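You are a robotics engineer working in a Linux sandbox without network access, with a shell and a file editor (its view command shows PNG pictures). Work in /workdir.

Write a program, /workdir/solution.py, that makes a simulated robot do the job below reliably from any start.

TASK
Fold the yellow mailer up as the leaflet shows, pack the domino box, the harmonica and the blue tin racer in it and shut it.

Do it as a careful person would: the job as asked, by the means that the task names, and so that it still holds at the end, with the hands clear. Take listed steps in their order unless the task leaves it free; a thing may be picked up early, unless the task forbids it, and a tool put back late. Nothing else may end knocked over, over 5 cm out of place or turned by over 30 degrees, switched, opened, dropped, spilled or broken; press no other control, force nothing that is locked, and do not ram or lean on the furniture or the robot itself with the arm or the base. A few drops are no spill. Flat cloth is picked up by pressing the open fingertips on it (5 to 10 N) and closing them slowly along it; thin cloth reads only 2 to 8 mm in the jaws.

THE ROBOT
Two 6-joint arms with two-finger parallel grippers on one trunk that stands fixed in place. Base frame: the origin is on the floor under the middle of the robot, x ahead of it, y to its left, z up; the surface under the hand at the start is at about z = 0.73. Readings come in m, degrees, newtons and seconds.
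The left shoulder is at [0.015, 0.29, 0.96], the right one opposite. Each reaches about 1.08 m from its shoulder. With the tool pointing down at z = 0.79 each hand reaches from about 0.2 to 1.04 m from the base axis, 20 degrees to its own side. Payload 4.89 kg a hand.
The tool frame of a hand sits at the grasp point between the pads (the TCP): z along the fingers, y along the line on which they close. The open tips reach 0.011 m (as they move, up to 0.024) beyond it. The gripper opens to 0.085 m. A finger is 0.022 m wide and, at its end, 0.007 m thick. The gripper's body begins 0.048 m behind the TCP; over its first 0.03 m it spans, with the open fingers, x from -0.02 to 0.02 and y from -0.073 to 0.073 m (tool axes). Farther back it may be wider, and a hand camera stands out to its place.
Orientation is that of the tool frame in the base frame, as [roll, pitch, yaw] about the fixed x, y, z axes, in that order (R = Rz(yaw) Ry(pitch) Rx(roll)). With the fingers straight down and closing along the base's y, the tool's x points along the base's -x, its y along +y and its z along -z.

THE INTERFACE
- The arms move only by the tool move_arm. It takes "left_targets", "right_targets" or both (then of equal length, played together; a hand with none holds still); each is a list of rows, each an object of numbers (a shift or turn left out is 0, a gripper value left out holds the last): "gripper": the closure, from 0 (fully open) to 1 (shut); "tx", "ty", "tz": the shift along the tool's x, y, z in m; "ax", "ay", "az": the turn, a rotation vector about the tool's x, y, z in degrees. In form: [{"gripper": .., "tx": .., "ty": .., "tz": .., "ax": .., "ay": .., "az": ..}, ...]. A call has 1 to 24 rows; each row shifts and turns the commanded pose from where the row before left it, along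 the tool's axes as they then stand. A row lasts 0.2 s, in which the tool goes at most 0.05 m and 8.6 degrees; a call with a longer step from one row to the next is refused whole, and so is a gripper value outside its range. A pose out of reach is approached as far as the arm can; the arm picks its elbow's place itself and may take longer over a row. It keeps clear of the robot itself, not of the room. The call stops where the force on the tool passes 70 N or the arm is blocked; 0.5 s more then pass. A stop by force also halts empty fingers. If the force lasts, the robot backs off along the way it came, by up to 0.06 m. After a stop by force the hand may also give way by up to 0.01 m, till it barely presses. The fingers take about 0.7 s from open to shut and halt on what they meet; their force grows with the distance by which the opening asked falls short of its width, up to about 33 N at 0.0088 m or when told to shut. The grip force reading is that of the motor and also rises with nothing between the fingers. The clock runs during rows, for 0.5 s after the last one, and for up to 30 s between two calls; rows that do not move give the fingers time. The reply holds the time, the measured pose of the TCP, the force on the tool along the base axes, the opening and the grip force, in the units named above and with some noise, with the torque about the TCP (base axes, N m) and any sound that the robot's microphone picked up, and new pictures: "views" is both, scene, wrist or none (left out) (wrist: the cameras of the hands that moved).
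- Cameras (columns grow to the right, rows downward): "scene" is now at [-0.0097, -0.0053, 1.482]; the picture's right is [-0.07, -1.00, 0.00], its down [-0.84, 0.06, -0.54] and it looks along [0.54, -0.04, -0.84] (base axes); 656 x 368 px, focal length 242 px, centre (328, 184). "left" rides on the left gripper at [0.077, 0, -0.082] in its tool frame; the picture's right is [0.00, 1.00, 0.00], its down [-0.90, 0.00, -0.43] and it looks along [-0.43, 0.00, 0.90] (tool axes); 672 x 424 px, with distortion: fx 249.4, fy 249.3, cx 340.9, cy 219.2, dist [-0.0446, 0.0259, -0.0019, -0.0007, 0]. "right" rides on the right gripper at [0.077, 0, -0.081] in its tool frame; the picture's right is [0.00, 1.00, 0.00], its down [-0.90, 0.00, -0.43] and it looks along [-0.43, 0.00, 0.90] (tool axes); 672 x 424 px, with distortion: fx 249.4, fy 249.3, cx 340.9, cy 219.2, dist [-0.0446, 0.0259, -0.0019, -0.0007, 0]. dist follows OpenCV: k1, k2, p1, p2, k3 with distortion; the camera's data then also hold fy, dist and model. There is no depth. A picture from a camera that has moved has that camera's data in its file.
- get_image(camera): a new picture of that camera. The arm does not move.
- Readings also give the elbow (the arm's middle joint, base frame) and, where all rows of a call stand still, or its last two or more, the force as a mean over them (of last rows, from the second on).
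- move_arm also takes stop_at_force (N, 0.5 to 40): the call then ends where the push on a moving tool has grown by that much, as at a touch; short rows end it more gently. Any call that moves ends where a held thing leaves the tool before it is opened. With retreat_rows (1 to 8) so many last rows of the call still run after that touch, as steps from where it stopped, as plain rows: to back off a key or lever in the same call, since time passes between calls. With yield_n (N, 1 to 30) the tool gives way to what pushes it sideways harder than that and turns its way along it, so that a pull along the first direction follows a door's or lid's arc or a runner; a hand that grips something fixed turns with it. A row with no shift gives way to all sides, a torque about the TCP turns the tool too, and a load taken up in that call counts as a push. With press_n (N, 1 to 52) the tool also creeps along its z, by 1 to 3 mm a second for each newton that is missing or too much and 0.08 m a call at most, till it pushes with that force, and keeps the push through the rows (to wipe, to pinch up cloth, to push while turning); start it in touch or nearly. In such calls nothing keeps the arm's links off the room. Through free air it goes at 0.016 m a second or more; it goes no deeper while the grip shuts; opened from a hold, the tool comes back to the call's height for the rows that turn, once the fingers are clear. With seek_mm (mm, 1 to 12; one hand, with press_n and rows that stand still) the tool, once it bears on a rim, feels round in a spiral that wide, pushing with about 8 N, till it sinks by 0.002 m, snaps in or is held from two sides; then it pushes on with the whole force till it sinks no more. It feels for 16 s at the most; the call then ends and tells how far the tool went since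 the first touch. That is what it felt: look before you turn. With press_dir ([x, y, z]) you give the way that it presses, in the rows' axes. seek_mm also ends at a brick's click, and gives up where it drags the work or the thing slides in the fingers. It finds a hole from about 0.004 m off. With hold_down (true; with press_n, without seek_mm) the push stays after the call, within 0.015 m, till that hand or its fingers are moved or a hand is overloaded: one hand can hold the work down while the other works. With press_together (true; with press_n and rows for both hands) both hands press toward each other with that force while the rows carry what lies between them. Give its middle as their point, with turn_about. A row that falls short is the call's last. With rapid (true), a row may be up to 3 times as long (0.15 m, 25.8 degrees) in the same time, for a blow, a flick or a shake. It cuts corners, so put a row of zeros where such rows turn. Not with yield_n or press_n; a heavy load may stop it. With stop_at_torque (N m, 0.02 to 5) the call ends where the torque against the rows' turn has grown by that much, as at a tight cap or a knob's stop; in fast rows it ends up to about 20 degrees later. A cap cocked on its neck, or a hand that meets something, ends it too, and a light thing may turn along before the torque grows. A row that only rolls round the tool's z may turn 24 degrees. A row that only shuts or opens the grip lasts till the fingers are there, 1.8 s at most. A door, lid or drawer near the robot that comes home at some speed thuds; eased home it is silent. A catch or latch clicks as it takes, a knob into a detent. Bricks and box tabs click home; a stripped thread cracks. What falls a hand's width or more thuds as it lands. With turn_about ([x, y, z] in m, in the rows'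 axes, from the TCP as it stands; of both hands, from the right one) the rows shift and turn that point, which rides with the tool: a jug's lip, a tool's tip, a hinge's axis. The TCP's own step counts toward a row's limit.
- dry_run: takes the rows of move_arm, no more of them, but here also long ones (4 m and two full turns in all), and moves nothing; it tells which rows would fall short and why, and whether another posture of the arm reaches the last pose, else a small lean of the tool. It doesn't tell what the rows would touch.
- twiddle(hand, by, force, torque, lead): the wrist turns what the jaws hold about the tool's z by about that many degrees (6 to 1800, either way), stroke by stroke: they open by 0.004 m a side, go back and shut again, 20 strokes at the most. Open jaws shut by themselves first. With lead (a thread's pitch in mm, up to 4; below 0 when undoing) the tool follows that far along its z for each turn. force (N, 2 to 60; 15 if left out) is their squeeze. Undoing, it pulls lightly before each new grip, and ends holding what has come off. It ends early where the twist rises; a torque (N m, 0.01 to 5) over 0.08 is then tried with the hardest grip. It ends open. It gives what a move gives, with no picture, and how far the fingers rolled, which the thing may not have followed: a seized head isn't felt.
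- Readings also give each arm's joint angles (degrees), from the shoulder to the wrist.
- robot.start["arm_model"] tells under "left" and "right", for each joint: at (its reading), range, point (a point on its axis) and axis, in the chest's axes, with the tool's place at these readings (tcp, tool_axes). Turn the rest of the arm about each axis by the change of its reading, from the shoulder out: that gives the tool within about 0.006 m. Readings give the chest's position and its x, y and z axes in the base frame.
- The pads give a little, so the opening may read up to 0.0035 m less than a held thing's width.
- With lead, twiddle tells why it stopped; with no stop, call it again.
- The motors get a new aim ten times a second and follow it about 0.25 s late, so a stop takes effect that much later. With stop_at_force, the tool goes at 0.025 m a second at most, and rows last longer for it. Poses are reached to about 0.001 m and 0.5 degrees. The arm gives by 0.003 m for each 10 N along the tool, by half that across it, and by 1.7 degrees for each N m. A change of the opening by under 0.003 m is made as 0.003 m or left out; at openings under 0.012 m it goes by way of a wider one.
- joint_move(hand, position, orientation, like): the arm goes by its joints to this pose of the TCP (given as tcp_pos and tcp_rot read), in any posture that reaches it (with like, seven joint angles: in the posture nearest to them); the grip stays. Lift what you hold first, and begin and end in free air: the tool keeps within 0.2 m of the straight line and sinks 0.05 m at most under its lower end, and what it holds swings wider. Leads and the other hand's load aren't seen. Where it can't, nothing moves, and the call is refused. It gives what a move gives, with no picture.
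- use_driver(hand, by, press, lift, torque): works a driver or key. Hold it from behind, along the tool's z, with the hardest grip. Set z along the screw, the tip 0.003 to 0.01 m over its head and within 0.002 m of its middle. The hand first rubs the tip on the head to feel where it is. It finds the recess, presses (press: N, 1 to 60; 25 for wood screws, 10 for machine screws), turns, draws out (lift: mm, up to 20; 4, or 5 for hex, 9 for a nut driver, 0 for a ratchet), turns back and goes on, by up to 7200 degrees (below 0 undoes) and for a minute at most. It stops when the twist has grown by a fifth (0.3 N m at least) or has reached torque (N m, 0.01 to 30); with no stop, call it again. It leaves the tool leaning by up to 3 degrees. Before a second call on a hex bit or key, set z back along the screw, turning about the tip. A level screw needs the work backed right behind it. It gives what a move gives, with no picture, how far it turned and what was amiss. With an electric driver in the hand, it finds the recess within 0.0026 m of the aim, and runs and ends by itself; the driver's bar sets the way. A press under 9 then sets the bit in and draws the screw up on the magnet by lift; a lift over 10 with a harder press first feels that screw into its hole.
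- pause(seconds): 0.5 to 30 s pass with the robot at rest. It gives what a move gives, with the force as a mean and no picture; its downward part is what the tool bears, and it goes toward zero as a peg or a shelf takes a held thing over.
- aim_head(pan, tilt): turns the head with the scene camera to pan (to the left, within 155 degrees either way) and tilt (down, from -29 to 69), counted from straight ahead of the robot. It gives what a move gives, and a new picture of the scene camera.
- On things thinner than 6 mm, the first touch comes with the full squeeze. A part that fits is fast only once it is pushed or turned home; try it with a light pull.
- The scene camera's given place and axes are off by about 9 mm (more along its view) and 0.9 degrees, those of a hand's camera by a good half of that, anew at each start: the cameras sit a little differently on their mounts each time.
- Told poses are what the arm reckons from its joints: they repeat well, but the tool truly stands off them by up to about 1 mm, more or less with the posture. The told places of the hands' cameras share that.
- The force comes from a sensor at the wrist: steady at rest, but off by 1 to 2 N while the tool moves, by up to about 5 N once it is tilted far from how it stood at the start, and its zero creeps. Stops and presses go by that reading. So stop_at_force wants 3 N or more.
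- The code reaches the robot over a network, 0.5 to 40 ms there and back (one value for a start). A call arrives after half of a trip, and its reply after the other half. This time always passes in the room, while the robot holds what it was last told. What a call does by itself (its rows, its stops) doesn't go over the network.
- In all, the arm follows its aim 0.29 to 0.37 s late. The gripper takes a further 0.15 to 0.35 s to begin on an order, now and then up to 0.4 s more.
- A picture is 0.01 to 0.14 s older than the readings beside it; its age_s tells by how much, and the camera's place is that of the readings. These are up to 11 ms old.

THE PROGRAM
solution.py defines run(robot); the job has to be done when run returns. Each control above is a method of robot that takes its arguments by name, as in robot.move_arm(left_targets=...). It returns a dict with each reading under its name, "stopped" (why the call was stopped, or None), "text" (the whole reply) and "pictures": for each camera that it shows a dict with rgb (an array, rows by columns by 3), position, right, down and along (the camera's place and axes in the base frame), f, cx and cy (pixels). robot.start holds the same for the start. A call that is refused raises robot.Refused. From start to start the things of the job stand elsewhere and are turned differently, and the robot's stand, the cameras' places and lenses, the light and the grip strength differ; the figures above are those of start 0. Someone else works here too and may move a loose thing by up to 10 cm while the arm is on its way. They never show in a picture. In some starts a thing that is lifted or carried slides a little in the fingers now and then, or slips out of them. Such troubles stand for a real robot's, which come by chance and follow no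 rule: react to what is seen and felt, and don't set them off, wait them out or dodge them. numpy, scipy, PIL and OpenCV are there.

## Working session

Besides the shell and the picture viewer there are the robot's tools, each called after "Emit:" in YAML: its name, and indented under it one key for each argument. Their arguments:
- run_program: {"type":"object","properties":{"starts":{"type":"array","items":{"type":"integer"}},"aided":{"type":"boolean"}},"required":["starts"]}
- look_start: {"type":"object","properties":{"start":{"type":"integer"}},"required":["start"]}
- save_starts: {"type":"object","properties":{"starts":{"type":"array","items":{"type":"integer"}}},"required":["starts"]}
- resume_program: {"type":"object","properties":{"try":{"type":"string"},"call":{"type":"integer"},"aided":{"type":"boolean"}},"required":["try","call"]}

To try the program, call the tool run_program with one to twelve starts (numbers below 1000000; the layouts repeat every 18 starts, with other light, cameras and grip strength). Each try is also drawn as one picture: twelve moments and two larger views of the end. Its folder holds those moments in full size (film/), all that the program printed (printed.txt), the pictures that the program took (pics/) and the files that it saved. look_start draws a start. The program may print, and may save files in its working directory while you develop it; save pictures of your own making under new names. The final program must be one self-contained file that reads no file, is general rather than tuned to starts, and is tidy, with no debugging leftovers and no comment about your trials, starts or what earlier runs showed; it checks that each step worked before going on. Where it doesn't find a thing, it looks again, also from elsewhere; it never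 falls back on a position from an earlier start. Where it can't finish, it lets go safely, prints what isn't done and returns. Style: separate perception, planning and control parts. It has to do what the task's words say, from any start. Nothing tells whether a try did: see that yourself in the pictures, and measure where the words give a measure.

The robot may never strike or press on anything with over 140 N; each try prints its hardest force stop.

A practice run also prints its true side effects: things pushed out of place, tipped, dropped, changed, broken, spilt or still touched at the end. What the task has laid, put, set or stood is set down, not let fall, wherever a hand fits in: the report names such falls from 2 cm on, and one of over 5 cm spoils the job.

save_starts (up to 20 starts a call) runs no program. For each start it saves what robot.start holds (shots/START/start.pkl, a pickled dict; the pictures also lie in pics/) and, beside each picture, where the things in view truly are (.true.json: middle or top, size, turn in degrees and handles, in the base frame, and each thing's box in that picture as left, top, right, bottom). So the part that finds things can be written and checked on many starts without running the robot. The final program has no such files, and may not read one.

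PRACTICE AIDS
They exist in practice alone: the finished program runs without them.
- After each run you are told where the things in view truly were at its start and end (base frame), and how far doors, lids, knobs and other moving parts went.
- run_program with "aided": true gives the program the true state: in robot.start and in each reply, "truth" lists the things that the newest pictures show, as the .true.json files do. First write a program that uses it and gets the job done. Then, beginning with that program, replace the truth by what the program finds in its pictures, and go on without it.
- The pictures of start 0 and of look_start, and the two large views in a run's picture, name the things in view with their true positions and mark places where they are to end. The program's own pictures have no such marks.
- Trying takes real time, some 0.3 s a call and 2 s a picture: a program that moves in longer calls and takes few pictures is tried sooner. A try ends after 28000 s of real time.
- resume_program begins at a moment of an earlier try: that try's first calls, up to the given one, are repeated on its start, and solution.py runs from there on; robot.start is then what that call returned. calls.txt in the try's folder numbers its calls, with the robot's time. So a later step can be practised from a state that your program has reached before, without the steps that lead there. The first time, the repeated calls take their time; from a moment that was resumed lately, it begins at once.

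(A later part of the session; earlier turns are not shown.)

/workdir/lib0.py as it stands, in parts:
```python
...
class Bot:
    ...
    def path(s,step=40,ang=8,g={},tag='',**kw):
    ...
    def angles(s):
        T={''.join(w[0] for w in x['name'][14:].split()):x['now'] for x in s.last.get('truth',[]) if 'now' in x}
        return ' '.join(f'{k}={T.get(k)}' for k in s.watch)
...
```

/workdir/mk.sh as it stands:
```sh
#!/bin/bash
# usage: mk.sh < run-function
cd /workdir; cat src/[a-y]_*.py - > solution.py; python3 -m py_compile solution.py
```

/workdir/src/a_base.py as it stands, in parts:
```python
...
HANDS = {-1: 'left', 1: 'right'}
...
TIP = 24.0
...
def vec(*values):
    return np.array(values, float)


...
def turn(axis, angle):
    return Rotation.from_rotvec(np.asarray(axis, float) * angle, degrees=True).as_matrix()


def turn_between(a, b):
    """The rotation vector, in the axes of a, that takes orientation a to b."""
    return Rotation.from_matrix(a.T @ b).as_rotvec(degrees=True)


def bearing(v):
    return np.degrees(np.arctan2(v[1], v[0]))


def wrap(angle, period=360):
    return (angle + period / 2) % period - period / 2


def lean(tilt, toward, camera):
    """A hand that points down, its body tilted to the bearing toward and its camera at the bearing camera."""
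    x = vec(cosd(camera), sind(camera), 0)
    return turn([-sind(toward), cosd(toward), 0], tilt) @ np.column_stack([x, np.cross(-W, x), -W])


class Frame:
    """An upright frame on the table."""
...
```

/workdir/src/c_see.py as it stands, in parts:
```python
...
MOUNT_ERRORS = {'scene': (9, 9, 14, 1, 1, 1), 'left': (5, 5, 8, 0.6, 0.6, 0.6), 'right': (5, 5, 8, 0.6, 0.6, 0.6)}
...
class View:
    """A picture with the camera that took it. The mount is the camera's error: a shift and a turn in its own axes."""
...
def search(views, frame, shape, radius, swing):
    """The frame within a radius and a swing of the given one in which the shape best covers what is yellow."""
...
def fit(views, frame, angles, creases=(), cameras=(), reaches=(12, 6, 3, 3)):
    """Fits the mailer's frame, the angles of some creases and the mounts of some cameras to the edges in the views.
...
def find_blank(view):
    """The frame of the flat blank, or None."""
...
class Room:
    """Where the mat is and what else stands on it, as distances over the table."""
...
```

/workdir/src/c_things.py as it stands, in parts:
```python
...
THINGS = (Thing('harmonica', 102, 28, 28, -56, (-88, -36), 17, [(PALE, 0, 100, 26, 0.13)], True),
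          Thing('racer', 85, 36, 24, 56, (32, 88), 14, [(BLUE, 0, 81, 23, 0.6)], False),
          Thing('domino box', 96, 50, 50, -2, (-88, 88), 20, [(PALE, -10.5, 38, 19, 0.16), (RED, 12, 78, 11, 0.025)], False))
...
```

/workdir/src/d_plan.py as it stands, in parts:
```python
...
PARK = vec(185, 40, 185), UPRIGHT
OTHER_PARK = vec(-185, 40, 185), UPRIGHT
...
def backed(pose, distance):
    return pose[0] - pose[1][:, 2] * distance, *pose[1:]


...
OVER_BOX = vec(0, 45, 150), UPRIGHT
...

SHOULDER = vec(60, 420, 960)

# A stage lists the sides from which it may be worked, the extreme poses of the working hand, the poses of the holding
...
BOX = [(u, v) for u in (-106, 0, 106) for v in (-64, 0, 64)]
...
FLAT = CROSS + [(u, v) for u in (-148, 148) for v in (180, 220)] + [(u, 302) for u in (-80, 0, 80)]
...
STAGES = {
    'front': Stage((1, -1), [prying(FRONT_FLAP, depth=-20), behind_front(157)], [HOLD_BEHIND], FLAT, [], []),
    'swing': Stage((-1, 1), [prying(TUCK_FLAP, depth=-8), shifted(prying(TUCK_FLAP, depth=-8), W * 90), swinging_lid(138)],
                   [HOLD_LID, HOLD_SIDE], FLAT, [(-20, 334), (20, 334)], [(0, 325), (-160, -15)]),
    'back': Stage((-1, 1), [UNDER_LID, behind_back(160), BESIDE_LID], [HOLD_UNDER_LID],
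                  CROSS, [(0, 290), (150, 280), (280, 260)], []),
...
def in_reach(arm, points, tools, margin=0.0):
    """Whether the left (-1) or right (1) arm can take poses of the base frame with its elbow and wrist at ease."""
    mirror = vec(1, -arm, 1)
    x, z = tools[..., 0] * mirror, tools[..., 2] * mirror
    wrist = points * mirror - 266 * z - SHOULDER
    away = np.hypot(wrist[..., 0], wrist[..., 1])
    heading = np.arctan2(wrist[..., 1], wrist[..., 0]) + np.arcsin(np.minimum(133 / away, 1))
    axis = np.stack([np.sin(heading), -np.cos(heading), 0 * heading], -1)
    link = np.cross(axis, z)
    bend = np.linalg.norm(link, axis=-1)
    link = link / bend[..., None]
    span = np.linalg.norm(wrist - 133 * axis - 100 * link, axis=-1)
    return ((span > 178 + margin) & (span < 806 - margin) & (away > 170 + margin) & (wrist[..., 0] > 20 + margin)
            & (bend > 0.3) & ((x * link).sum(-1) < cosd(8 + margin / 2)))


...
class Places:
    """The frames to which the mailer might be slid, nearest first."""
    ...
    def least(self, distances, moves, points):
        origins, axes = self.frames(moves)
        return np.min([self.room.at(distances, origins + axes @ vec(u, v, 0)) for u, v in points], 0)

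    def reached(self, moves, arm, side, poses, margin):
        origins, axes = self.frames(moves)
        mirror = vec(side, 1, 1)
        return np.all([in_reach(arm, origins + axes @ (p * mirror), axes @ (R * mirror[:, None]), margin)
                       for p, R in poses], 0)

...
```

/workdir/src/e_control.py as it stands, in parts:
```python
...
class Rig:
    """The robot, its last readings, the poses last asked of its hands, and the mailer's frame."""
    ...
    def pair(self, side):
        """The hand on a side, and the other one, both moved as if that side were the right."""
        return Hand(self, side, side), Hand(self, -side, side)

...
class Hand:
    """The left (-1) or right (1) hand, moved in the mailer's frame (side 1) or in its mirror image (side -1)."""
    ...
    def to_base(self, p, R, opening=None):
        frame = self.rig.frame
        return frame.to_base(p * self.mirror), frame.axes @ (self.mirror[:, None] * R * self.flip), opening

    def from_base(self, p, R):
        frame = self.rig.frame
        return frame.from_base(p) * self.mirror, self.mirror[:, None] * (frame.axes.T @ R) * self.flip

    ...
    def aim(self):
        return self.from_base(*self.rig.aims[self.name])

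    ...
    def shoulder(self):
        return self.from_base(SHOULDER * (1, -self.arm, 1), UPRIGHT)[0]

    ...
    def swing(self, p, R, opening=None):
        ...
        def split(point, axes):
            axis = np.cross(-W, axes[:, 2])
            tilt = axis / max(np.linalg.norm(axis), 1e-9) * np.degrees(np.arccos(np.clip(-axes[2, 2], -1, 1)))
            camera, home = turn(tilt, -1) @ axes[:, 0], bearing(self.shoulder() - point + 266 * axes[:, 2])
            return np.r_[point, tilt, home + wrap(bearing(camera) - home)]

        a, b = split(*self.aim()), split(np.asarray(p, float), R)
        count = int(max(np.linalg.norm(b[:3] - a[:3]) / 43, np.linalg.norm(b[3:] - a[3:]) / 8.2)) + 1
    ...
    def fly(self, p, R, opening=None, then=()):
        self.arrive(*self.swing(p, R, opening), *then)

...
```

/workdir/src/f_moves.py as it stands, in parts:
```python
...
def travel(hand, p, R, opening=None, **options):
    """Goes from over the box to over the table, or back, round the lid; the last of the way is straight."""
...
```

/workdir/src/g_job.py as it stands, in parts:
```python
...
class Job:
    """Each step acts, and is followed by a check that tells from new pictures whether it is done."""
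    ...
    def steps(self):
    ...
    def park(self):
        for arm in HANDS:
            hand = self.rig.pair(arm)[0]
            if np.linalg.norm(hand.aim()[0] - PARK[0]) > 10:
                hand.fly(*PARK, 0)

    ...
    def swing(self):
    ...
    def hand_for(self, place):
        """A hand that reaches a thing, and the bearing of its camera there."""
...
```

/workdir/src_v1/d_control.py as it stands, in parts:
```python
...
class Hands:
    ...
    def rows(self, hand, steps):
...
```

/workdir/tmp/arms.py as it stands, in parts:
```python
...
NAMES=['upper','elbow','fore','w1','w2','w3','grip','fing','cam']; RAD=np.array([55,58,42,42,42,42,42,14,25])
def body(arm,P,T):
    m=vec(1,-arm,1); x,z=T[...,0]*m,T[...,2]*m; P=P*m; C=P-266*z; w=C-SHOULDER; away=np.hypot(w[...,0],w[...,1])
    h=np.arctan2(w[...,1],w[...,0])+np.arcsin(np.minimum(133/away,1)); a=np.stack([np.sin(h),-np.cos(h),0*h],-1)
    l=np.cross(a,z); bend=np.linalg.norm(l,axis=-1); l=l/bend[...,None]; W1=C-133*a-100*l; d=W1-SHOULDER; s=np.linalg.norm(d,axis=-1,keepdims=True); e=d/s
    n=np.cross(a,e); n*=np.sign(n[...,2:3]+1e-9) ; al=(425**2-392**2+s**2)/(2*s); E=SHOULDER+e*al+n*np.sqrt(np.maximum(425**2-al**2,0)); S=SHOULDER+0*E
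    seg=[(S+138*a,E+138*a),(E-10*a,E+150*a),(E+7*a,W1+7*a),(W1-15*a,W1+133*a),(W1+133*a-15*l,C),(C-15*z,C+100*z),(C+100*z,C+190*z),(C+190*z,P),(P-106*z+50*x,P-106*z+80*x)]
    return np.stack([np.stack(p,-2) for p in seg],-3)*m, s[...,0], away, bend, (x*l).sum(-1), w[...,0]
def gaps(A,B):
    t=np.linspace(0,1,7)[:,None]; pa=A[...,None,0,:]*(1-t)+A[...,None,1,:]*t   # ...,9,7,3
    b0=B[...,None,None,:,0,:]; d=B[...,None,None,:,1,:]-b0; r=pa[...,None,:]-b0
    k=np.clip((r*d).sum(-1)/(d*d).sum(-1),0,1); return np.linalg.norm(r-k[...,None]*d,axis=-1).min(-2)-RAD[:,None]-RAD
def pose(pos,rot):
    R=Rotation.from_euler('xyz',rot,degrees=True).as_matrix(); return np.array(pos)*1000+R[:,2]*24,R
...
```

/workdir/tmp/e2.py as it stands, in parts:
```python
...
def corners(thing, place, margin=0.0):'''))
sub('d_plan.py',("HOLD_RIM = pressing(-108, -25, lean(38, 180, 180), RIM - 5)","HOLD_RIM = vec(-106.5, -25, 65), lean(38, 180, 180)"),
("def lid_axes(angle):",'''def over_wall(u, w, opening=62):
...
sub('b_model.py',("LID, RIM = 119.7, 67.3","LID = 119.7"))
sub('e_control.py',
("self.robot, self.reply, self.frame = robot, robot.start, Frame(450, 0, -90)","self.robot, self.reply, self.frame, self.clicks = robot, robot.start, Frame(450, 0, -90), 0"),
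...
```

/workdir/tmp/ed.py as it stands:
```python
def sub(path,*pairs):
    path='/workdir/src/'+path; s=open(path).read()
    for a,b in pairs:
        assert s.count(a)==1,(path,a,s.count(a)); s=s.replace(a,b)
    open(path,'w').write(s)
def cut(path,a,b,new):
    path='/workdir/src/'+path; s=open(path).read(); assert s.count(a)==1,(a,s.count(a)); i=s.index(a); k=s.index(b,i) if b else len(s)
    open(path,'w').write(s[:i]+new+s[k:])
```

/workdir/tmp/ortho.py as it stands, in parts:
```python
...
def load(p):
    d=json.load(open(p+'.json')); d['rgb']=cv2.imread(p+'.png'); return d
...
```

View /workdir/runs/047_start52/film.png

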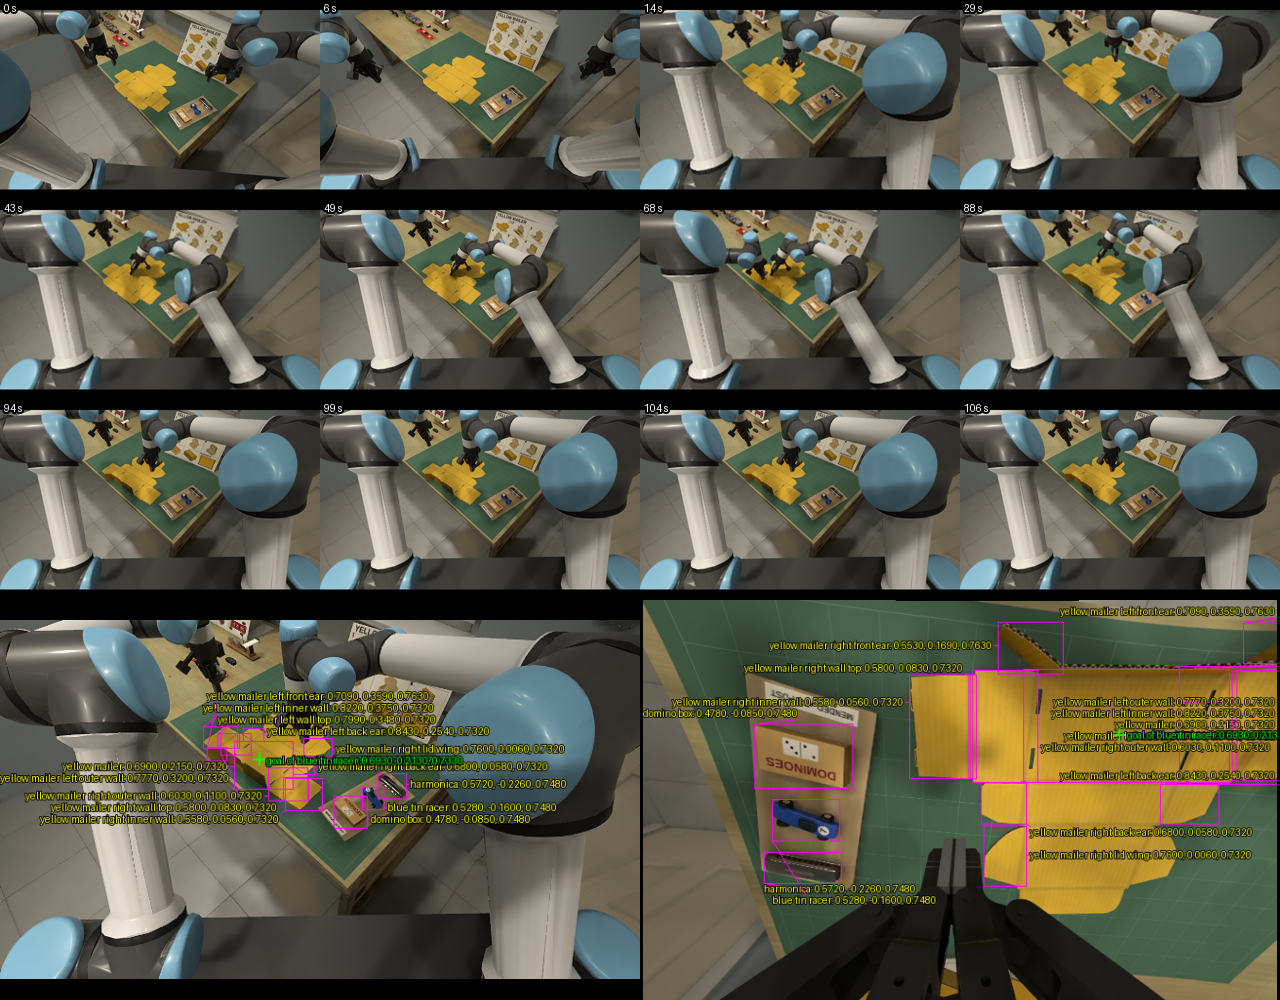

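```bash
cd /workdir/tmp; cat > t14.py <<'E'
from off import *
s=pickle.load(open('/workdir/runs/047_start52/state044.pkl','rb')); room=Room.__new__(Room); room.__dict__={k:np.float32(v) for k,v in s['room'].items()}
f=Frame(*s['frame']); P=Places(f,room); st=STAGES['swing']; m=P.moves
for side in (-1,1):
  for mg in (0,4):
    spots,bases=([(u*side,v) for u,v in p] for p in (st.spots,st.bases))
    c=dict(space=P.least(room.space,m,st.outline+spots)>8+mg,sup=P.least(room.support,m,BOX+bases)>4+mg/2,work=P.reached(m,side,side,st.work+[PARK],mg),hold=P.reached(m,-side,side,[*st.hold,*[backed(p,110) for p in st.hold],OTHER_PARK],mg))
    ok=np.all(list(c.values()),0); print(side,mg,{k:(int(v.sum()),bool(v[0])) for k,v in c.items()},ok.sum(),m[ok][:3].tolist(), (c['work']&c['hold']&c['sup']).sum(),m[c['work']&c['hold']&c['sup']][:2].tolist())
im=np.dstack([room.space==0,room.support>0,room.support*0]).astype(np.uint8)*200
for p in (f.to_base([(u,v,0) for u,v in FLAT])-room.corner)[:,1::-1]/4: cv2.circle(im,tuple(np.int32(p)),2,(255,255,255),-1)
cv2.imwrite('a.png',cv2.resize(im[::-1,::-1],None,fx=2,fy=2))
E
python3 t14.py; cd ..
cat > /tmp/x2.py <<'E'
def run(robot):
    rig=Rig(robot); rig.frame=Frame(0,0,0); L,Rh=Hand(rig,-1,1),Hand(rig,1,1); rng=np.random.default_rng(0); out=[]
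    L.fly(vec(450,750,300),lean(0,0,180)); Rh.fly(vec(500,-100,200),lean(0,0,180))
    for i in range(150):
        R=lean(rng.choice([0,22,35,48]),rng.uniform(-130,-50) if i%3 else rng.uniform(-180,180),rng.uniform(150,210) if i%2 else rng.uniform(-120,-60)); y=rng.uniform(-250,420); z=rng.uniform(10,190)
        stops=Rh.swing(vec(520,y,z),R); stops=stops[len(stops)//4::max(1,len(stops)//4)]+[stops[-1],(vec(20,y,z),R,None)]
        (p,Q),rows=rig.aims['right'],[]
        for s in stops:
            q,S,_=Rh.to_base(*s); sh=Q.T@(q-S[:,2]*TIP-p+Q[:,2]*TIP)/1000; rows.append(dict(zip(('tx','ty','tz','ax','ay','az'),map(float,(*sh,*turn_between(Q,S)))))); p,Q=q,S
        a=robot.dry_run(right_targets=rows[:-1])['text']; lo=[]
        rows2=rows[:-1]+[{k:v/16 for k,v in rows[-1].items()}]*16
        t=robot.dry_run(right_targets=rows2)['text']; out.append((R,y,z,len(rows)-1,a,t))
    pickle.dump(out,open('probe.pkl','wb'))
E
./mk.sh < /tmp/x2.py
```

```text
-1 0 {'space': (16325, True), 'sup': (11950, True), 'work': (10864, False), 'hold': (20417, True)} 12 [[-12.0, 0.0, -30.0], [24.0, 0.0, -30.0], [36.0, 0.0, -30.0]] 282 [[-12.0, 0.0, -30.0], [24.0, 0.0, -30.0]]
-1 4 {'space': (15746, True), 'sup': (11551, True), 'work': (9964, False), 'hold': (20001, True)} 2 [[36.0, 12.0, -35.0], [240.0, 24.0, -45.0]] 157 [[36.0, 12.0, -35.0], [60.0, 0.0, -30.0]]
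1 0 {'space': (16325, True), 'sup': (11875, True), 'work': (7146, False), 'hold': (18146, True)} 0 [] 1019 [[36.0, -24.0, -10.0], [48.0, -12.0, -5.0]]
1 4 {'space': (15746, True), 'sup': (11483, True), 'work': (6888, False), 'hold': (17841, True)} 0 [] 920 [[48.0, -24.0, -5.0], [48.0, -24.0, -10.0]]
```

View /workdir/tmp/a.png

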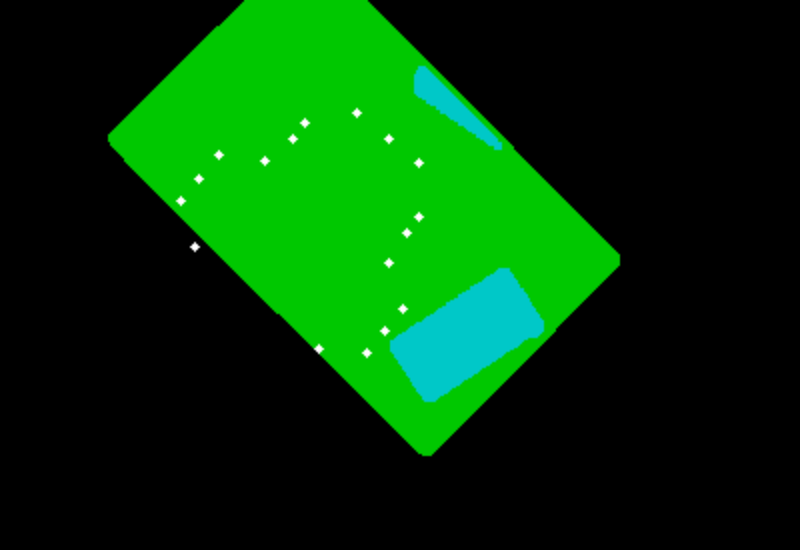

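Emit:
run_program:
  starts: [52]
  aided: true

```text
start 52: the program crashed; ended at 6 s after 2 calls; force stops 0; side effects: none; picture: runs/048_start52/film.png
truly, at the start (base frame, m): yellow mailer middle [0.69, 0.215, 0.731], turned -130.0 degrees; domino box middle [0.478, -0.085, 0.748], turned -144.0 degrees; yellow mailer inside top [0.694, 0.212, 0.733], turned -130.0 degrees; harmonica middle [0.572, -0.226, 0.748], turned -143.0 degrees; blue tin racer middle [0.528, -0.16, 0.748], turned -153.0 degrees; posting board middle [0.516, -0.143, 0.734], turned -147.0 degrees; yellow mailer front wall middle [0.618, 0.275, 0.731], turned to 0.0 degrees (shut 90.0, open 0.0); yellow mailer left front ear middle [0.701, 0.372, 0.731], turned to -0.0 degrees (shut 90.0, open 0.0); yellow mailer right front ear middle [0.538, 0.176, 0.731], turned to -0.0 degrees (shut 90.0, open 0.0); yellow mailer left outer wall middle [0.777, 0.32, 0.731], turned to 0.0 degrees (shut 90.0, open 0.0); yellow mailer right outer wall middle [0.604, 0.11, 0.731], turned to 0.0 degrees (shut 90.0, open 0.0); yellow mailer left wall top middle [0.8, 0.347, 0.731], turned to 0.0 degrees (shut 90.0, open 0.0); yellow mailer right inner wall middle [0.558, 0.056, 0.731], turned to 0.0 degrees (shut 90.0, open 0.0); yellow mailer right wall top middle [0.581, 0.083, 0.731], turned to 0.0 degrees (shut 90.0, open 0.0); yellow mailer left inner wall middle [0.823, 0.374, 0.731], turned to 0.0 degrees (shut 90.0, open 0.0); yellow mailer back wall middle [0.763, 0.155, 0.731], turned to -0.0 degrees (shut 90.0, open 0.0)
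truly, at the end (base frame, m): yellow mailer middle [0.69, 0.215, 0.731], turned -130.0 degrees; domino box middle [0.478, -0.085, 0.748], turned -144.0 degrees; yellow mailer inside top [0.694, 0.212, 0.733], turned -130.0 degrees; harmonica middle [0.572, -0.226, 0.748], turned -143.0 degrees; blue tin racer middle [0.528, -0.16, 0.748], turned -153.0 degrees; posting board middle [0.516, -0.143, 0.734], turned -147.0 degrees; yellow mailer left front ear middle [0.701, 0.372, 0.731], turned to -0.0 degrees (shut 90.0, open 0.0); yellow mailer right inner wall middle [0.558, 0.056, 0.731], turned to 0.0 degrees (shut 90.0, open 0.0); yellow mailer front wall middle [0.618, 0.275, 0.731], turned to 0.0 degrees (shut 90.0, open 0.0); yellow mailer right wall top middle [0.581, 0.083, 0.731], turned to 0.0 degrees (shut 90.0, open 0.0); yellow mailer right back ear middle [0.68, 0.058, 0.731], turned to 0.0 degrees (shut 90.0, open 0.0); yellow mailer right lid wing middle [0.76, 0.006, 0.731], turned to 0.0 degrees (shut 90.0, open 0.0); yellow mailer right outer wall middle [0.604, 0.11, 0.731], turned to 0.0 degrees (shut 90.0, open 0.0); yellow mailer left outer wall middle [0.777, 0.32, 0.731], turned to 0.0 degrees (shut 90.0, open 0.0)
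truly, parts that move: yellow mailer front wall turns from 90 (shut) to 0 (open) degrees: 0 at the start, 0 to 0 on the way, 0 at the end; yellow mailer left front ear turns from 90 (shut) to 0 (open) degrees: -0 at the start, -0 to -0 on the way, -0 at the end; yellow mailer right front ear turns from 90 (shut) to 0 (open) degrees: -0 at the start, -0 to -0 on the way, -0 at the end; yellow mailer left outer wall turns from 90 (shut) to 0 (open) degrees: 0 at the start, 0 to 0 on the way, 0 at the end; yellow mailer right outer wall turns from 90 (shut) to 0 (open) degrees: 0 at the start, 0 to 0 on the way, 0 at the end; yellow mailer left wall top turns from 90 (shut) to 0 (open) degrees: 0 at the start, 0 to 0 on the way, 0 at the end; yellow mailer right inner wall turns from 90 (shut) to 0 (open) degrees: 0 at the start, 0 to 0 on the way, 0 at the end; yellow mailer right wall top turns from 90 (shut) to 0 (open) degrees: 0 at the start, 0 to 0 on the way, 0 at the end
Traceback (most recent call last):
  File "solution.py", line 1663, in run
    L.fly(vec(450,750,300),lean(0,0,180)); Rh.fly(vec(500,-100,200),lean(0,0,180))
    ~~~~~^^^^^^^^^^^^^^^^^^^^^^^^^^^^^^^^
  File "solution.py", line 904, in fly
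    self.arrive(*self.swing(p, R, opening), *then)
    ~~~~~~~~~~~^^^^^^^^^^^^^^^^^^^^^^^^^^^^^^^^^^^
  File "solution.py", line 908, in arrive
    self.go(*stops, stops[-1], stops[-1], stops[-1], **options)
    ~~~~~~~^^^^^^^^^^^^^^^^^^^^^^^^^^^^^^^^^^^^^^^^^^^^^^^^^^^^
  File "solution.py", line 1612, in go
    try: return _go(s,*a,**k)
                ~~~^^^^^^^^^^
  File "solution.py", line 886, in go
    return self.rig.follow(self.name, [self.to_base(*stop) for stop in stops], **options)
           ~~~~~~~~~~~~~~~^^^^^^^^^^^^^^^^^^^^^^^^^^^^^^^^^^^^^^^^^^^^^^^^^^^^^^^^^^^^^^^
  File "solution.py", line 841, in follow
    raise OutOfReach(f'the {name} hand fell short')
<run_path>.OutOfReach: the left hand fell short
```

```bash
cd /workdir; python3 - <<'P'
import pickle
o=pickle.load(open('runs/048_start52/probe.pkl','rb'))
for x in o[:3]: print(x[1:4],repr(x[4][:200]),repr(x[5][:500]))
P
```

```text
Traceback (most recent call last):
  File "<stdin>", line 2, in <module>
FileNotFoundError: [Errno 2] No such file or directory: 'runs/048_start52/probe.pkl'
```

```bash
cd /workdir; sed -i 's/L.fly(vec(450,750,300),lean(0,0,180))/L.fly(vec(600,700,250),lean(0,0,180))/' /tmp/x2.py; ./mk.sh < /tmp/x2.py
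```

```text
(no output)
```

Emit:
resume_program:
  try: "047_start37"
  call: 2
  aided: true

```text
start 37: the program crashed; ended at 14 s after 3 calls; force stops 0; side effects: none; picture: runs/049_start37/film.png
truly, at the start (base frame, m): yellow mailer middle [0.379, 0.093, 0.731], turned -67.0 degrees; domino box middle [0.343, -0.237, 0.748], turned -109.0 degrees; yellow mailer inside top [0.382, 0.095, 0.733], turned -67.0 degrees; harmonica middle [0.501, -0.3, 0.748], turned -108.0 degrees; blue tin racer middle [0.427, -0.27, 0.748], turned -118.0 degrees; yellow mailer right lid wing middle [0.597, 0.061, 0.731], turned to 0.0 degrees (shut 90.0, open 0.0); yellow mailer lid middle [0.55, 0.168, 0.731], turned to -0.0 degrees (shut 90.0, open 0.0); yellow mailer right back ear middle [0.514, 0.013, 0.731], turned to 0.0 degrees (shut 90.0, open 0.0); yellow mailer back wall middle [0.465, 0.131, 0.731], turned to -0.0 degrees (shut 90.0, open 0.0); yellow mailer tuck flap middle [0.631, 0.203, 0.731], turned to -0.0 degrees (shut 90.0, open 0.0); yellow mailer right outer wall middle [0.433, -0.031, 0.731], turned to 0.0 degrees (shut 90.0, open 0.0); yellow mailer right wall top middle [0.447, -0.064, 0.731], turned to 0.0 degrees (shut 90.0, open 0.0); yellow mailer left lid wing middle [0.504, 0.275, 0.731], turned to 0.0 degrees (shut 90.0, open 0.0); yellow mailer right inner wall middle [0.461, -0.097, 0.731], turned to 0.0 degrees (shut 90.0, open 0.0); yellow mailer left back ear middle [0.413, 0.247, 0.731], turned to 0.0 degrees (shut 90.0, open 0.0); posting board middle [0.408, -0.263, 0.734], turned -112.0 degrees
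truly, at the end (base frame, m): yellow mailer middle [0.379, 0.093, 0.731], turned -67.0 degrees; domino box middle [0.343, -0.237, 0.748], turned -109.0 degrees; yellow mailer inside top [0.382, 0.095, 0.733], turned -67.0 degrees; harmonica middle [0.501, -0.3, 0.748], turned -108.0 degrees; blue tin racer middle [0.427, -0.27, 0.748], turned -118.0 degrees; posting board middle [0.408, -0.263, 0.734], turned -112.0 degrees; buggy body middle [0.55, 0.711, 0.746], turned -90.0 degrees; buggy wing middle [0.75, 0.65, 0.773], turned -90.0 degrees; buggy bumper middle [0.655, 0.69, 0.737], turned 0.0 degrees; buggy aerial middle [0.75, 0.705, 0.787], turned -90.0 degrees; yellow mailer right inner wall middle [0.461, -0.097, 0.731], turned to 0.0 degrees (shut 90.0, open 0.0); yellow mailer right wall top middle [0.447, -0.064, 0.731], turned to 0.0 degrees (shut 90.0, open 0.0); yellow mailer right outer wall middle [0.433, -0.031, 0.731], turned to 0.0 degrees (shut 90.0, open 0.0); yellow mailer right front ear middle [0.344, -0.06, 0.731], turned to -0.0 degrees (shut 90.0, open 0.0); yellow mailer right back ear middle [0.514, 0.013, 0.731], turned to 0.0 degrees (shut 90.0, open 0.0); yellow mailer right lid wing middle [0.597, 0.061, 0.731], turned to 0.0 degrees (shut 90.0, open 0.0)
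truly, parts that move: yellow mailer right lid wing turns from 90 (shut) to 0 (open) degrees: 0 at the start, 0 to 0 on the way, 0 at the end; yellow mailer lid turns from 90 (shut) to 0 (open) degrees: -0 at the start, -0 to -0 on the way, -0 at the end; yellow mailer right back ear turns from 90 (shut) to 0 (open) degrees: 0 at the start, 0 to 0 on the way, 0 at the end; yellow mailer back wall turns from 90 (shut) to 0 (open) degrees: -0 at the start, -0 to -0 on the way, -0 at the end; yellow mailer tuck flap turns from 90 (shut) to 0 (open) degrees: -0 at the start, -0 to -0 on the way, -0 at the end; yellow mailer right outer wall turns from 90 (shut) to 0 (open) degrees: 0 at the start, 0 to 0 on the way, 0 at the end; yellow mailer right wall top turns from 90 (shut) to 0 (open) degrees: 0 at the start, 0 to 0 on the way, 0 at the end; yellow mailer left lid wing turns from 90 (shut) to 0 (open) degrees: 0 at the start, 0 to 0 on the way, 0 at the end
Traceback (most recent call last):
  File "solution.py", line 1663, in run
    L.fly(vec(600,700,250),lean(0,0,180)); Rh.fly(vec(500,-100,200),lean(0,0,180))
                                           ~~~~~~^^^^^^^^^^^^^^^^^^^^^^^^^^^^^^^^^
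  File "solution.py", line 904, in fly
    self.arrive(*self.swing(p, R, opening), *then)
    ~~~~~~~~~~~^^^^^^^^^^^^^^^^^^^^^^^^^^^^^^^^^^^
  File "solution.py", line 908, in arrive
    self.go(*stops, stops[-1], stops[-1], stops[-1], **options)
    ~~~~~~~^^^^^^^^^^^^^^^^^^^^^^^^^^^^^^^^^^^^^^^^^^^^^^^^^^^^
  File "solution.py", line 1612, in go
    try: return _go(s,*a,**k)
                ~~~^^^^^^^^^^
  File "solution.py", line 886, in go
    return self.rig.follow(self.name, [self.to_base(*stop) for stop in stops], **options)
           ~~~~~~~~~~~~~~~^^^^^^^^^^^^^^^^^^^^^^^^^^^^^^^^^^^^^^^^^^^^^^^^^^^^^^^^^^^^^^^
  File "solution.py", line 841, in follow
    raise OutOfReach(f'the {name} hand fell short')
<run_path>.OutOfReach: the right hand fell short
```

```bash
cd /workdir; python3 - <<'P'
import pickle
o=pickle.load(open('runs/049_start37/probe.pkl','rb'))
for x in o[:3]: print(x[1:4],repr(x[4][:200]),repr(x[5][:600]))
P
```

```text
Traceback (most recent call last):
  File "<stdin>", line 2, in <module>
FileNotFoundError: [Errno 2] No such file or directory: 'runs/049_start37/probe.pkl'
```

```bash
cd /workdir; cut -c1-260 runs/049_start37/log.txt; cut -c1-260 runs/048_start52/log.txt; head -5 runs/049_start37/calls.txt | cut -c1-200
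```

```text
#0 run        8 l [599.7 699.9 248.8] e [-0.3 -0.1 -1.2] 0.1 F [ 0. -0.  1.] w0.0/32   
#0 run        14 r [ 485.3 -294.8  226. ] e [0. 0. 0.] 0.0 F [-0.  0. -0.] w0.0/33   
#0 run        6 l [518.5 505.8 293.6] e [0. 0. 0.] 0.0 F [0. 0. 0.] w85.0/0   
1 3.3 s move_arm
2 5.4 s move_arm
3 8.0 s move_arm
4 13.1 s move_arm
5 14.2 s move_arm
```

```bash
cd /workdir; python3 - <<'P'
import sys; sys.path.insert(0,'/workdir/tmp')
import glob
exec(''.join(open(f).read() for f in sorted(glob.glob('/workdir/src/[a-x]_*.py'))))
class R: start=dict(left_tcp_pos=[.47,.48,1.004],left_tcp_rot=[180,0,180],right_tcp_pos=[.47,-.48,1.004],right_tcp_rot=[180,0,180])
rig=Rig(R); rig.frame=Frame(0,0,0); h=Hand(rig,1,1)
print([round(bearing(s[1][:,0])) for s in h.swing(vec(500,-100,200),lean(0,0,180))], bearing(rig.aims['right'][1][:,0]))
P
sed -n 1,8p runs/047_start37/log.txt | cut -c1-200
```

```text
[172, 164, 155, 147, 139, 131, 123, 115, 106, 98, 90, 82, 74, 65, 57, 49, 41, 33, 25, 16, 8, 0, -8, -16, -25, -33, -41, -49, -57, -65, -74, -82, -90, -98, -106, -115, -123, -131, -139, -147, -155, -164, -172, -180] 180.0
== step 0 finding the blank #0
#1 overview   3 l [480.1  20.2 250.5] e [0.1 0.2 0.5] 0.2 F [-0.  1.  0.] w0.0/33   
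#2 overview   5 r [479.9  19.7 249.3] e [-0.1 -0.3 -0.7] 0.1 F [0. 0. 0.] w0.0/33   
#5 park       10 l [184.1  39.8 185.6] e [-0.9 -0.2  0.6] 0.2 F [0. 1. 1.] w0.0/33   
#6 park       13 r [185.4  41.1 186.5] e [0.4 1.1 1.5] 0.2 F [-0.  0. -1.] w0.0/32   
#9 survey     18 l [150.3 110.  189.7] e [ 0.3 -0.  -0.3] 0.4 F [-0. -1.  0.] w0.0/32   
#10 survey     23 r [150.  110.2 190. ] e [0.  0.2 0. ] 0.4 F [-0. -0.  1.] w0.0/32   
#13 park       28 l [185.   40.1 185.6] e [-0.   0.1  0.6] 0.3 F [-0.  1.  0.] w0.0/33   
```

```bash
cd /workdir/tmp; cat > e4.py <<'E'
from ed import *
sub('e_control.py',("""            camera, home = turn(tilt, -1) @ axes[:, 0], bearing(self.shoulder() - point + 266 * axes[:, 2])
            return np.r_[point, tilt, home + wrap(bearing(camera) - home)]

        a, b =""","""            home = back + wrap(bearing(self.shoulder() - point + WRIST * axes[:, 2]) - back)
            return np.r_[point, tilt, home + wrap(bearing(turn(tilt, -1) @ axes[:, 0]) - home)]

        back = bearing(self.shoulder() - p)
        a, b ="""))
sub('d_plan.py',("SHOULDER = vec(60, 420, 960)\n","SHOULDER, WRIST = vec(60, 420, 960), 266\n"),("points * mirror - 266 * z","points * mirror - WRIST * z"))
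E
python3 e4.py; cd ..; ./mk.sh < /tmp/x2.py
```

```text
(no output)
```

Emit:
resume_program:
  try: "047_start37"
  call: 2
  aided: false

```text
start 37: the program ran to its end; ended at 22 s after 302 calls; force stops 0; side effects: none; picture: runs/050_start37/film.png
truly, at the start (base frame, m): yellow mailer middle [0.379, 0.093, 0.731], turned -67.0 degrees; domino box middle [0.343, -0.237, 0.748], turned -109.0 degrees; yellow mailer inside top [0.382, 0.095, 0.733], turned -67.0 degrees; harmonica middle [0.501, -0.3, 0.748], turned -108.0 degrees; blue tin racer middle [0.427, -0.27, 0.748], turned -118.0 degrees; yellow mailer right lid wing middle [0.597, 0.061, 0.731], turned to 0.0 degrees (shut 90.0, open 0.0); yellow mailer lid middle [0.55, 0.168, 0.731], turned to -0.0 degrees (shut 90.0, open 0.0); yellow mailer right back ear middle [0.514, 0.013, 0.731], turned to 0.0 degrees (shut 90.0, open 0.0); yellow mailer back wall middle [0.465, 0.131, 0.731], turned to -0.0 degrees (shut 90.0, open 0.0); yellow mailer tuck flap middle [0.631, 0.203, 0.731], turned to -0.0 degrees (shut 90.0, open 0.0); yellow mailer right outer wall middle [0.433, -0.031, 0.731], turned to 0.0 degrees (shut 90.0, open 0.0); yellow mailer right wall top middle [0.447, -0.064, 0.731], turned to 0.0 degrees (shut 90.0, open 0.0); yellow mailer left lid wing middle [0.504, 0.275, 0.731], turned to 0.0 degrees (shut 90.0, open 0.0); yellow mailer right inner wall middle [0.461, -0.097, 0.731], turned to 0.0 degrees (shut 90.0, open 0.0); yellow mailer left back ear middle [0.413, 0.247, 0.731], turned to 0.0 degrees (shut 90.0, open 0.0); posting board middle [0.408, -0.263, 0.734], turned -112.0 degrees
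truly, at the end (base frame, m): yellow mailer middle [0.379, 0.093, 0.731], turned -67.0 degrees; domino box middle [0.343, -0.237, 0.748], turned -109.0 degrees; yellow mailer inside top [0.382, 0.095, 0.733], turned -67.0 degrees; harmonica middle [0.501, -0.3, 0.748], turned -108.0 degrees; blue tin racer middle [0.427, -0.27, 0.748], turned -118.0 degrees; yellow mailer right inner wall middle [0.461, -0.097, 0.731], turned to 0.0 degrees (shut 90.0, open 0.0); yellow mailer right wall top middle [0.447, -0.064, 0.731], turned to 0.0 degrees (shut 90.0, open 0.0); yellow mailer right outer wall middle [0.433, -0.031, 0.731], turned to 0.0 degrees (shut 90.0, open 0.0); yellow mailer right back ear middle [0.514, 0.013, 0.731], turned to 0.0 degrees (shut 90.0, open 0.0); buggy body middle [0.55, 0.711, 0.746], turned -90.0 degrees; buggy wing middle [0.75, 0.65, 0.773], turned -90.0 degrees; buggy bumper middle [0.655, 0.69, 0.737], turned 0.0 degrees; yellow mailer right front ear middle [0.344, -0.06, 0.731], turned to -0.0 degrees (shut 90.0, open 0.0); buggy aerial middle [0.75, 0.705, 0.787], turned -90.0 degrees; posting board middle [0.408, -0.263, 0.734], turned -112.0 degrees; yellow mailer right lid wing middle [0.597, 0.061, 0.731], turned to 0.0 degrees (shut 90.0, open 0.0)
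truly, parts that move: yellow mailer right lid wing turns from 90 (shut) to 0 (open) degrees: 0 at the start, 0 to 0 on the way, 0 at the end; yellow mailer lid turns from 90 (shut) to 0 (open) degrees: -0 at the start, -0 to -0 on the way, -0 at the end; yellow mailer right back ear turns from 90 (shut) to 0 (open) degrees: 0 at the start, 0 to 0 on the way, 0 at the end; yellow mailer back wall turns from 90 (shut) to 0 (open) degrees: -0 at the start, -0 to -0 on the way, -0 at the end; yellow mailer tuck flap turns from 90 (shut) to 0 (open) degrees: -0 at the start, -0 to -0 on the way, -0 at the end; yellow mailer right outer wall turns from 90 (shut) to 0 (open) degrees: 0 at the start, 0 to 0 on the way, 0 at the end; yellow mailer right wall top turns from 90 (shut) to 0 (open) degrees: 0 at the start, 0 to 0 on the way, 0 at the end; yellow mailer left lid wing turns from 90 (shut) to 0 (open) degrees: 0 at the start, 0 to 0 on the way, 0 at the end
```

```bash
cd /workdir; python3 - <<'P'
import pickle
o=pickle.load(open('runs/050_start37/probe.pkl','rb'))
for x in o[:3]: print(x[1:4],repr(x[4][:200]),repr(x[5][:600]))
P
```

```text
(-238.9264841958855, 156.38864305604903, 5) 'every row is in reach' "right hand would fall short: row 13, 14, 15, 16, 17, 18, 19, 20, 21 (row 13: the arm would meet the robot's body; short by 0.008 m and 0.0 degrees; no clear posture reaches the last pose from here)"
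(238.76269585927895, 107.85249846377612, 5) 'every row is in reach' 'right hand would fall short: row 16, 17, 18, 19, 20, 21 (row 16: the arm would meet the other arm; short by 0.004 m and 0.0 degrees; another posture of the arm reaches the last pose)'
(324.46086531367143, 16.045403554983583, 6) 'every row is in reach' "right hand would fall short: row 17, 18, 19, 20, 21, 22 (row 17: the arm would meet the robot's body; short by 0.008 m and 0.0 degrees; no clear posture reaches the last pose from here)"
```

```bash
cd /workdir/tmp; sed -i 's/src=src.replace.*; exec(src)/exec(src)/' arms.py; cat > t15.py <<'E'
from arms import *
import pickle
o=pickle.load(open('/workdir/runs/050_start37/probe.pkl','rb')); L=body(-1,vec(600,700,980),lean(0,0,180))[0]
from collections import Counter
c=Counter(); rows=[]; oth=[]
for R,y,z,n,a,t in o:
    m=re.search(r'\(row (\d+): ([^;]*); short by ([\d.]+) m and ([\d.]+)',t)
    if 'every row' not in a or not m: c['bad start' if m else 'free']+=1; continue
    c[m.group(2)]+=1; x=520-(int(m.group(1))-n)*500/16+1000*float(m.group(3)); B=body(1,vec(x,y,z+730),R)[0]
    if "body" in m.group(2):
        pts=(B[2:,:1]*(1-np.linspace(0,1,9)[:,None])+B[2:,1:]*np.linspace(0,1,9)[:,None]); k=np.unravel_index((pts[...,0]-RAD[2:,None]+1000*(pts[...,2]>1130)).argmin(),pts.shape[:2]); rows.append((round(y),round(z),round(x),NAMES[k[0]+2],*pts[k].round(),B[4,1,0].round(),B[4,1,2].round()))
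    elif 'other' in m.group(2): g=gaps(L,B); k=np.unravel_index(g.argmin(),g.shape); oth.append((NAMES[k[0]],NAMES[k[1]],round(g.min())))
print(c); print(oth)
for r in sorted(rows,key=lambda r:r[5])[::2]: print(*r,end=' | ')
E
python3 t15.py
```

```text
Counter({"the arm would meet the robot's body": 69, 'the arm would meet the other arm': 37, 'free': 34, 'bad start': 10})
[('upper', 'grip', 42), ('upper', 'cam', 32), ('upper', 'w3', 36), ('upper', 'grip', 38), ('upper', 'w2', 9), ('upper', 'grip', 51), ('upper', 'cam', 36), ('upper', 'grip', 48), ('upper', 'w3', 25), ('upper', 'grip', 43), ('upper', 'cam', 35), ('upper', 'w3', -1), ('upper', 'w2', 16), ('upper', 'w3', 1), ('upper', 'grip', 30), ('upper', 'w3', -1), ('upper', 'grip', 30), ('upper', 'w2', 24), ('upper', 'grip', 29), ('upper', 'grip', 40), ('upper', 'cam', 20), ('upper', 'grip', 29), ('upper', 'w3', 13), ('upper', 'cam', 14), ('upper', 'grip', 43), ('upper', 'grip', 42), ('upper', 'cam', 21), ('upper', 'w2', 25), ('upper', 'w3', 27), ('upper', 'w3', 30), ('upper', 'w3', 29), ('upper', 'cam', 12), ('upper', 'cam', 26), ('upper', 'cam', 24), ('upper', 'grip', 29), ('upper', 'w3', 28), ('upper', 'w3', 27)]
-239 156 278 w1 150.0 -506.0 1125.0 303.0 1064.0 | -200 109 216 fore 149.0 -450.0 1116.0 301.0 1017.0 | -122 165 176 w1 128.0 -445.0 1117.0 237.0 1073.0 | -148 46 220 fore 178.0 -432.0 1102.0 309.0 954.0 | -199 106 381 fore 144.0 -429.0 1121.0 309.0 1054.0 | -122 31 230 fore 192.0 -422.0 1130.0 308.0 939.0 | -194 68 274 fore 155.0 -415.0 1091.0 286.0 1045.0 | -194 160 210 fore 26.0 -413.0 1126.0 173.0 1137.0 | -124 131 224 fore 113.0 -410.0 1114.0 244.0 1079.0 | -116 102 310 fore 149.0 -404.0 1117.0 274.0 1050.0 | -173 141 199 w2 114.0 -280.0 1127.0 228.0 1118.0 | -191 81 131 w2 41.0 -264.0 1077.0 131.0 1077.0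 | -195 73 161 w2 65.0 -258.0 1069.0 161.0 1069.0 | -242 138 190 cam 110.0 -247.0 974.0 190.0 1134.0 | -8 114 257 w2 120.0 -240.0 952.0 201.0 1022.0 | -15 41 176 w2 153.0 -238.0 955.0 260.0 949.0 | -159 66 172 w2 83.0 -231.0 1062.0 172.0 1062.0 | -126 54 179 w2 95.0 -205.0 1050.0 179.0 1050.0 | -101 61 176 w2 98.0 -185.0 1057.0 176.0 1057.0 | 6 69 176 w2 62.0 -166.0 1002.0 119.0 1045.0 | -77 54 176 w2 102.0 -164.0 1050.0 176.0 1050.0 | 102 66 178 w2 48.0 -140.0 888.0 82.0 974.0 | -117 125 118 w2 -22.0 -131.0 1108.0 -3.0 1072.0 | -21 53 176 w2 110.0 -115.0 1049.0 176.0 1049.0 | 32 78 150 w2 -21.0 -87.0 1010.0 -2.0 1026.0 | 201 67 174 w2 125.0 -37.0 955.0 173.0 1015.0 | -5 24 197 w2 102.0 -19.0 1027.0 149.0 1001.0 | -53 148 124 w2 -18.0 4.0 1124.0 -6.0 1056.0 | 92 72 170 cam 116.0 26.0 903.0 218.0 1049.0 | 1 95 37 w2 -26.0 47.0 1104.0 -17.0 1043.0 | 154 183 42 cam -61.0 83.0 960.0 -25.0 1091.0 | 61 50 175 cam 100.0 99.0 883.0 186.0 1027.0 | 147 71 167 fing 167.0 147.0 801.0 283.0 1019.0 | 233 132 53 cam -43.0 193.0 944.0 -11.0 1040.0 | 324 16 184 cam 167.0 208.0 807.0 249.0 964.0 | 
```

```bash
cd /workdir/tmp; cat > audit.py <<'E'
from arms import *
import pickle,json,os,time
RAD[:]=[68,66,42,42,42,42,46,16,28]
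def truth(i):
    d={}
    for f in glob.glob(f'/workdir/shots/{i}/pics/*.true.json'):
        t=json.load(open(f)); t=t['things'] if isinstance(t,dict) else t
        d.update({x['name']:x for x in t})
    return d
def layout(i):
    p=f'/workdir/tmp/lay{i}.pkl'
    if not os.path.exists(p):
        s=pickle.load(open(f'/workdir/shots/{i}/start.pkl','rb')); m={c:np.zeros(6) for c in MOUNT_ERRORS}; vs=[View(c,s['pictures'][c],m[c]) for c in m]
        f=find_blank(vs[0]); f=fit(vs,f,{},cameras=tuple(m))[0]; room=Room(vs[0],f)
        pickle.dump(((*f.origin[:2],f.yaw),room.__dict__,{k:(*(1000*np.array(v['centre'][:2])),v['yaw']) for k,v in truth(i).items() if 'yaw' in v},[pose(s[h+'_tcp_pos'],s[h+'_tcp_rot']) for h in('left','right')]),open(p,'wb'))
    f,r,t,st=pickle.load(open(p,'rb')); room=Room.__new__(Room); room.__dict__=r; return Frame(*f),room,t,st
class Rec(Fake):
    clicks=property(lambda s:len(s.rec))
    def play(s,name,steps,**o):
        f=sys._getframe(2)
        while f.f_code.co_name in('go','fly','grip','follow','bear','insist','pinch','arrive','feel','travel'): f=f.f_back
        for p,R,_ in steps: s.aims[name]=p,R; s.rec.append((f'{f.f_code.co_name}:{f.f_lineno-f.f_code.co_firstlineno}',*s.aims['left'],*s.aims['right']))
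Hand.opening=lambda s: 30 if sys._getframe(1).f_code.co_name in('pick','let_go') else 3
def force(h):
    l=sys._getframe(1).f_locals
    if 'flap' in l: return l['flap'].out*l['force']
    if 'wanted' in l: return l['wanted']
    return vec(0,0,60 if 'force' in l else 0)
Hand.force=force
Hand.pose=lambda s: (sys._getframe(1).f_locals['p'],s.aim()[1]) if sys._getframe(1).f_code.co_name=='hold' else s.aim()
AFTER=[{},{'front':90},{'back':71},{'back':88,'lid':-43}]
def simulate(frame,room,things,start=None,verbose=True):
    j=Job.__new__(Job); j.rig=Rec(frame); j.room=room; j.angles={}; j.margin=j.attempt=0; j.sightings={}
    j.inspect=lambda *a,**k:j.park(); j.glance=lambda c:0; out=[]; bad=[]
    def on_table(thing,guess,height,radius):
        hand,p,d=j.hand_for(guess); travel(hand,p+W*height,lean(0,0,d),60); return guess
    j.find_on_table=on_table
    for th in THINGS: j.sightings[th.name]=Frame(*things[{'racer':'blue tin racer'}.get(th.name,th.name)],738)
    def survey():
        for arm in HANDS:
            h=j.rig.pair(arm)[0]
            if start: j.rig.aims[h.name]=start[arm>0]
        for arm in HANDS: h=j.rig.pair(arm)[0]; h.fly(*h.from_base(vec(470,-480*arm,980),lean(0,0,180)),0)
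        j.park()
        for arm in HANDS: j.rig.pair(arm)[0].fly(vec(150,110,190),lean(0,0,35))
    for k,(text,act,_) in enumerate(j.steps()):
        j.rig.rec=[]; f0=j.rig.frame
        try: (act if k else survey)()
        except Failed as e: out.append(f'{k}:{e}'); bad.append((k,'none')); break
        if 8<=k<=10: travel(j.rig.pair(1)[0],*OVER_BOX,60)
        else: j.park()
        if k<4: j.angles.update(AFTER[k])
        f=j.rig.frame
        if f is not f0: out.append(f'{k}>({f.origin[0]:.0f},{f.origin[1]:.0f},{f.yaw:.0f})')
        tags,lp,lR,rp,rR=[np.array(x) for x in zip(*j.rig.rec)]; L=body(-1,lp,lR); Rr=body(1,rp,rR); g=gaps(L[0],Rr[0]); i=np.unravel_index(g.argmin(),g.shape)
        if g[i]<8: bad.append((k,'gap %.0f'%g[i],tags[i[0]],NAMES[i[1]],NAMES[i[2]]))
        X=[np.minimum(B[0][:,7,1,0]-35,np.minimum(B[0][:,4,:,0].min(1)+(B[0][:,4,:,2].min(1)>1120)*99,B[0][:,8,1,0]+30)) for B in(L,Rr)]
        for nm,v,lim in (('minspan',[L[1],Rr[1]],160),('maxspan',[-L[1],-Rr[1]],-815),('away',[L[2],Rr[2]],145),('bend',[L[3],Rr[3]],.15),('roll',[-L[4],-Rr[4]],-.997),('x',X,150)):
            v=np.stack(v); a,i=np.unravel_index(v.argmin(),v.shape)
            if v[a,i]<lim: bad.append((k,'%s %.2f'%(nm,v[a,i]),tags[i],'lr'[a]))
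    return out,bad
if __name__=='__main__':
    for i in [int(a) for a in sys.argv[1:]] or range(18):
        f,room,t,st=layout(i); t0=time.time(); out,bad=simulate(f,room,t,st)
        print(i,f'({f.origin[0]:.0f},{f.origin[1]:.0f},{f.yaw:.0f})',*out,'%.0fs'%(time.time()-t0))
        for b in bad: print('      !',*b)
E
python3 audit.py
```

```text
Traceback (most recent call last):
  File "/workdir/tmp/audit.py", line 64, in <module>
    f,room,t,st=layout(i); t0=time.time(); out,bad=simulate(f,room,t,st)
                ~~~~~~^^^
  File "/workdir/tmp/audit.py", line 15, in layout
    pickle.dump(((*f.origin[:2],f.yaw),room.__dict__,{k:(*(1000*np.array(v['centre'][:2])),v['yaw']) for k,v in truth(i).items() if 'yaw' in v},[pose(s[h+'_tcp_pos'],s[h+'_tcp_rot']) for h in('left','right')]),open(p,'wb'))
                                                                         ~^^^^^^^^^^
KeyError: 'centre'
```

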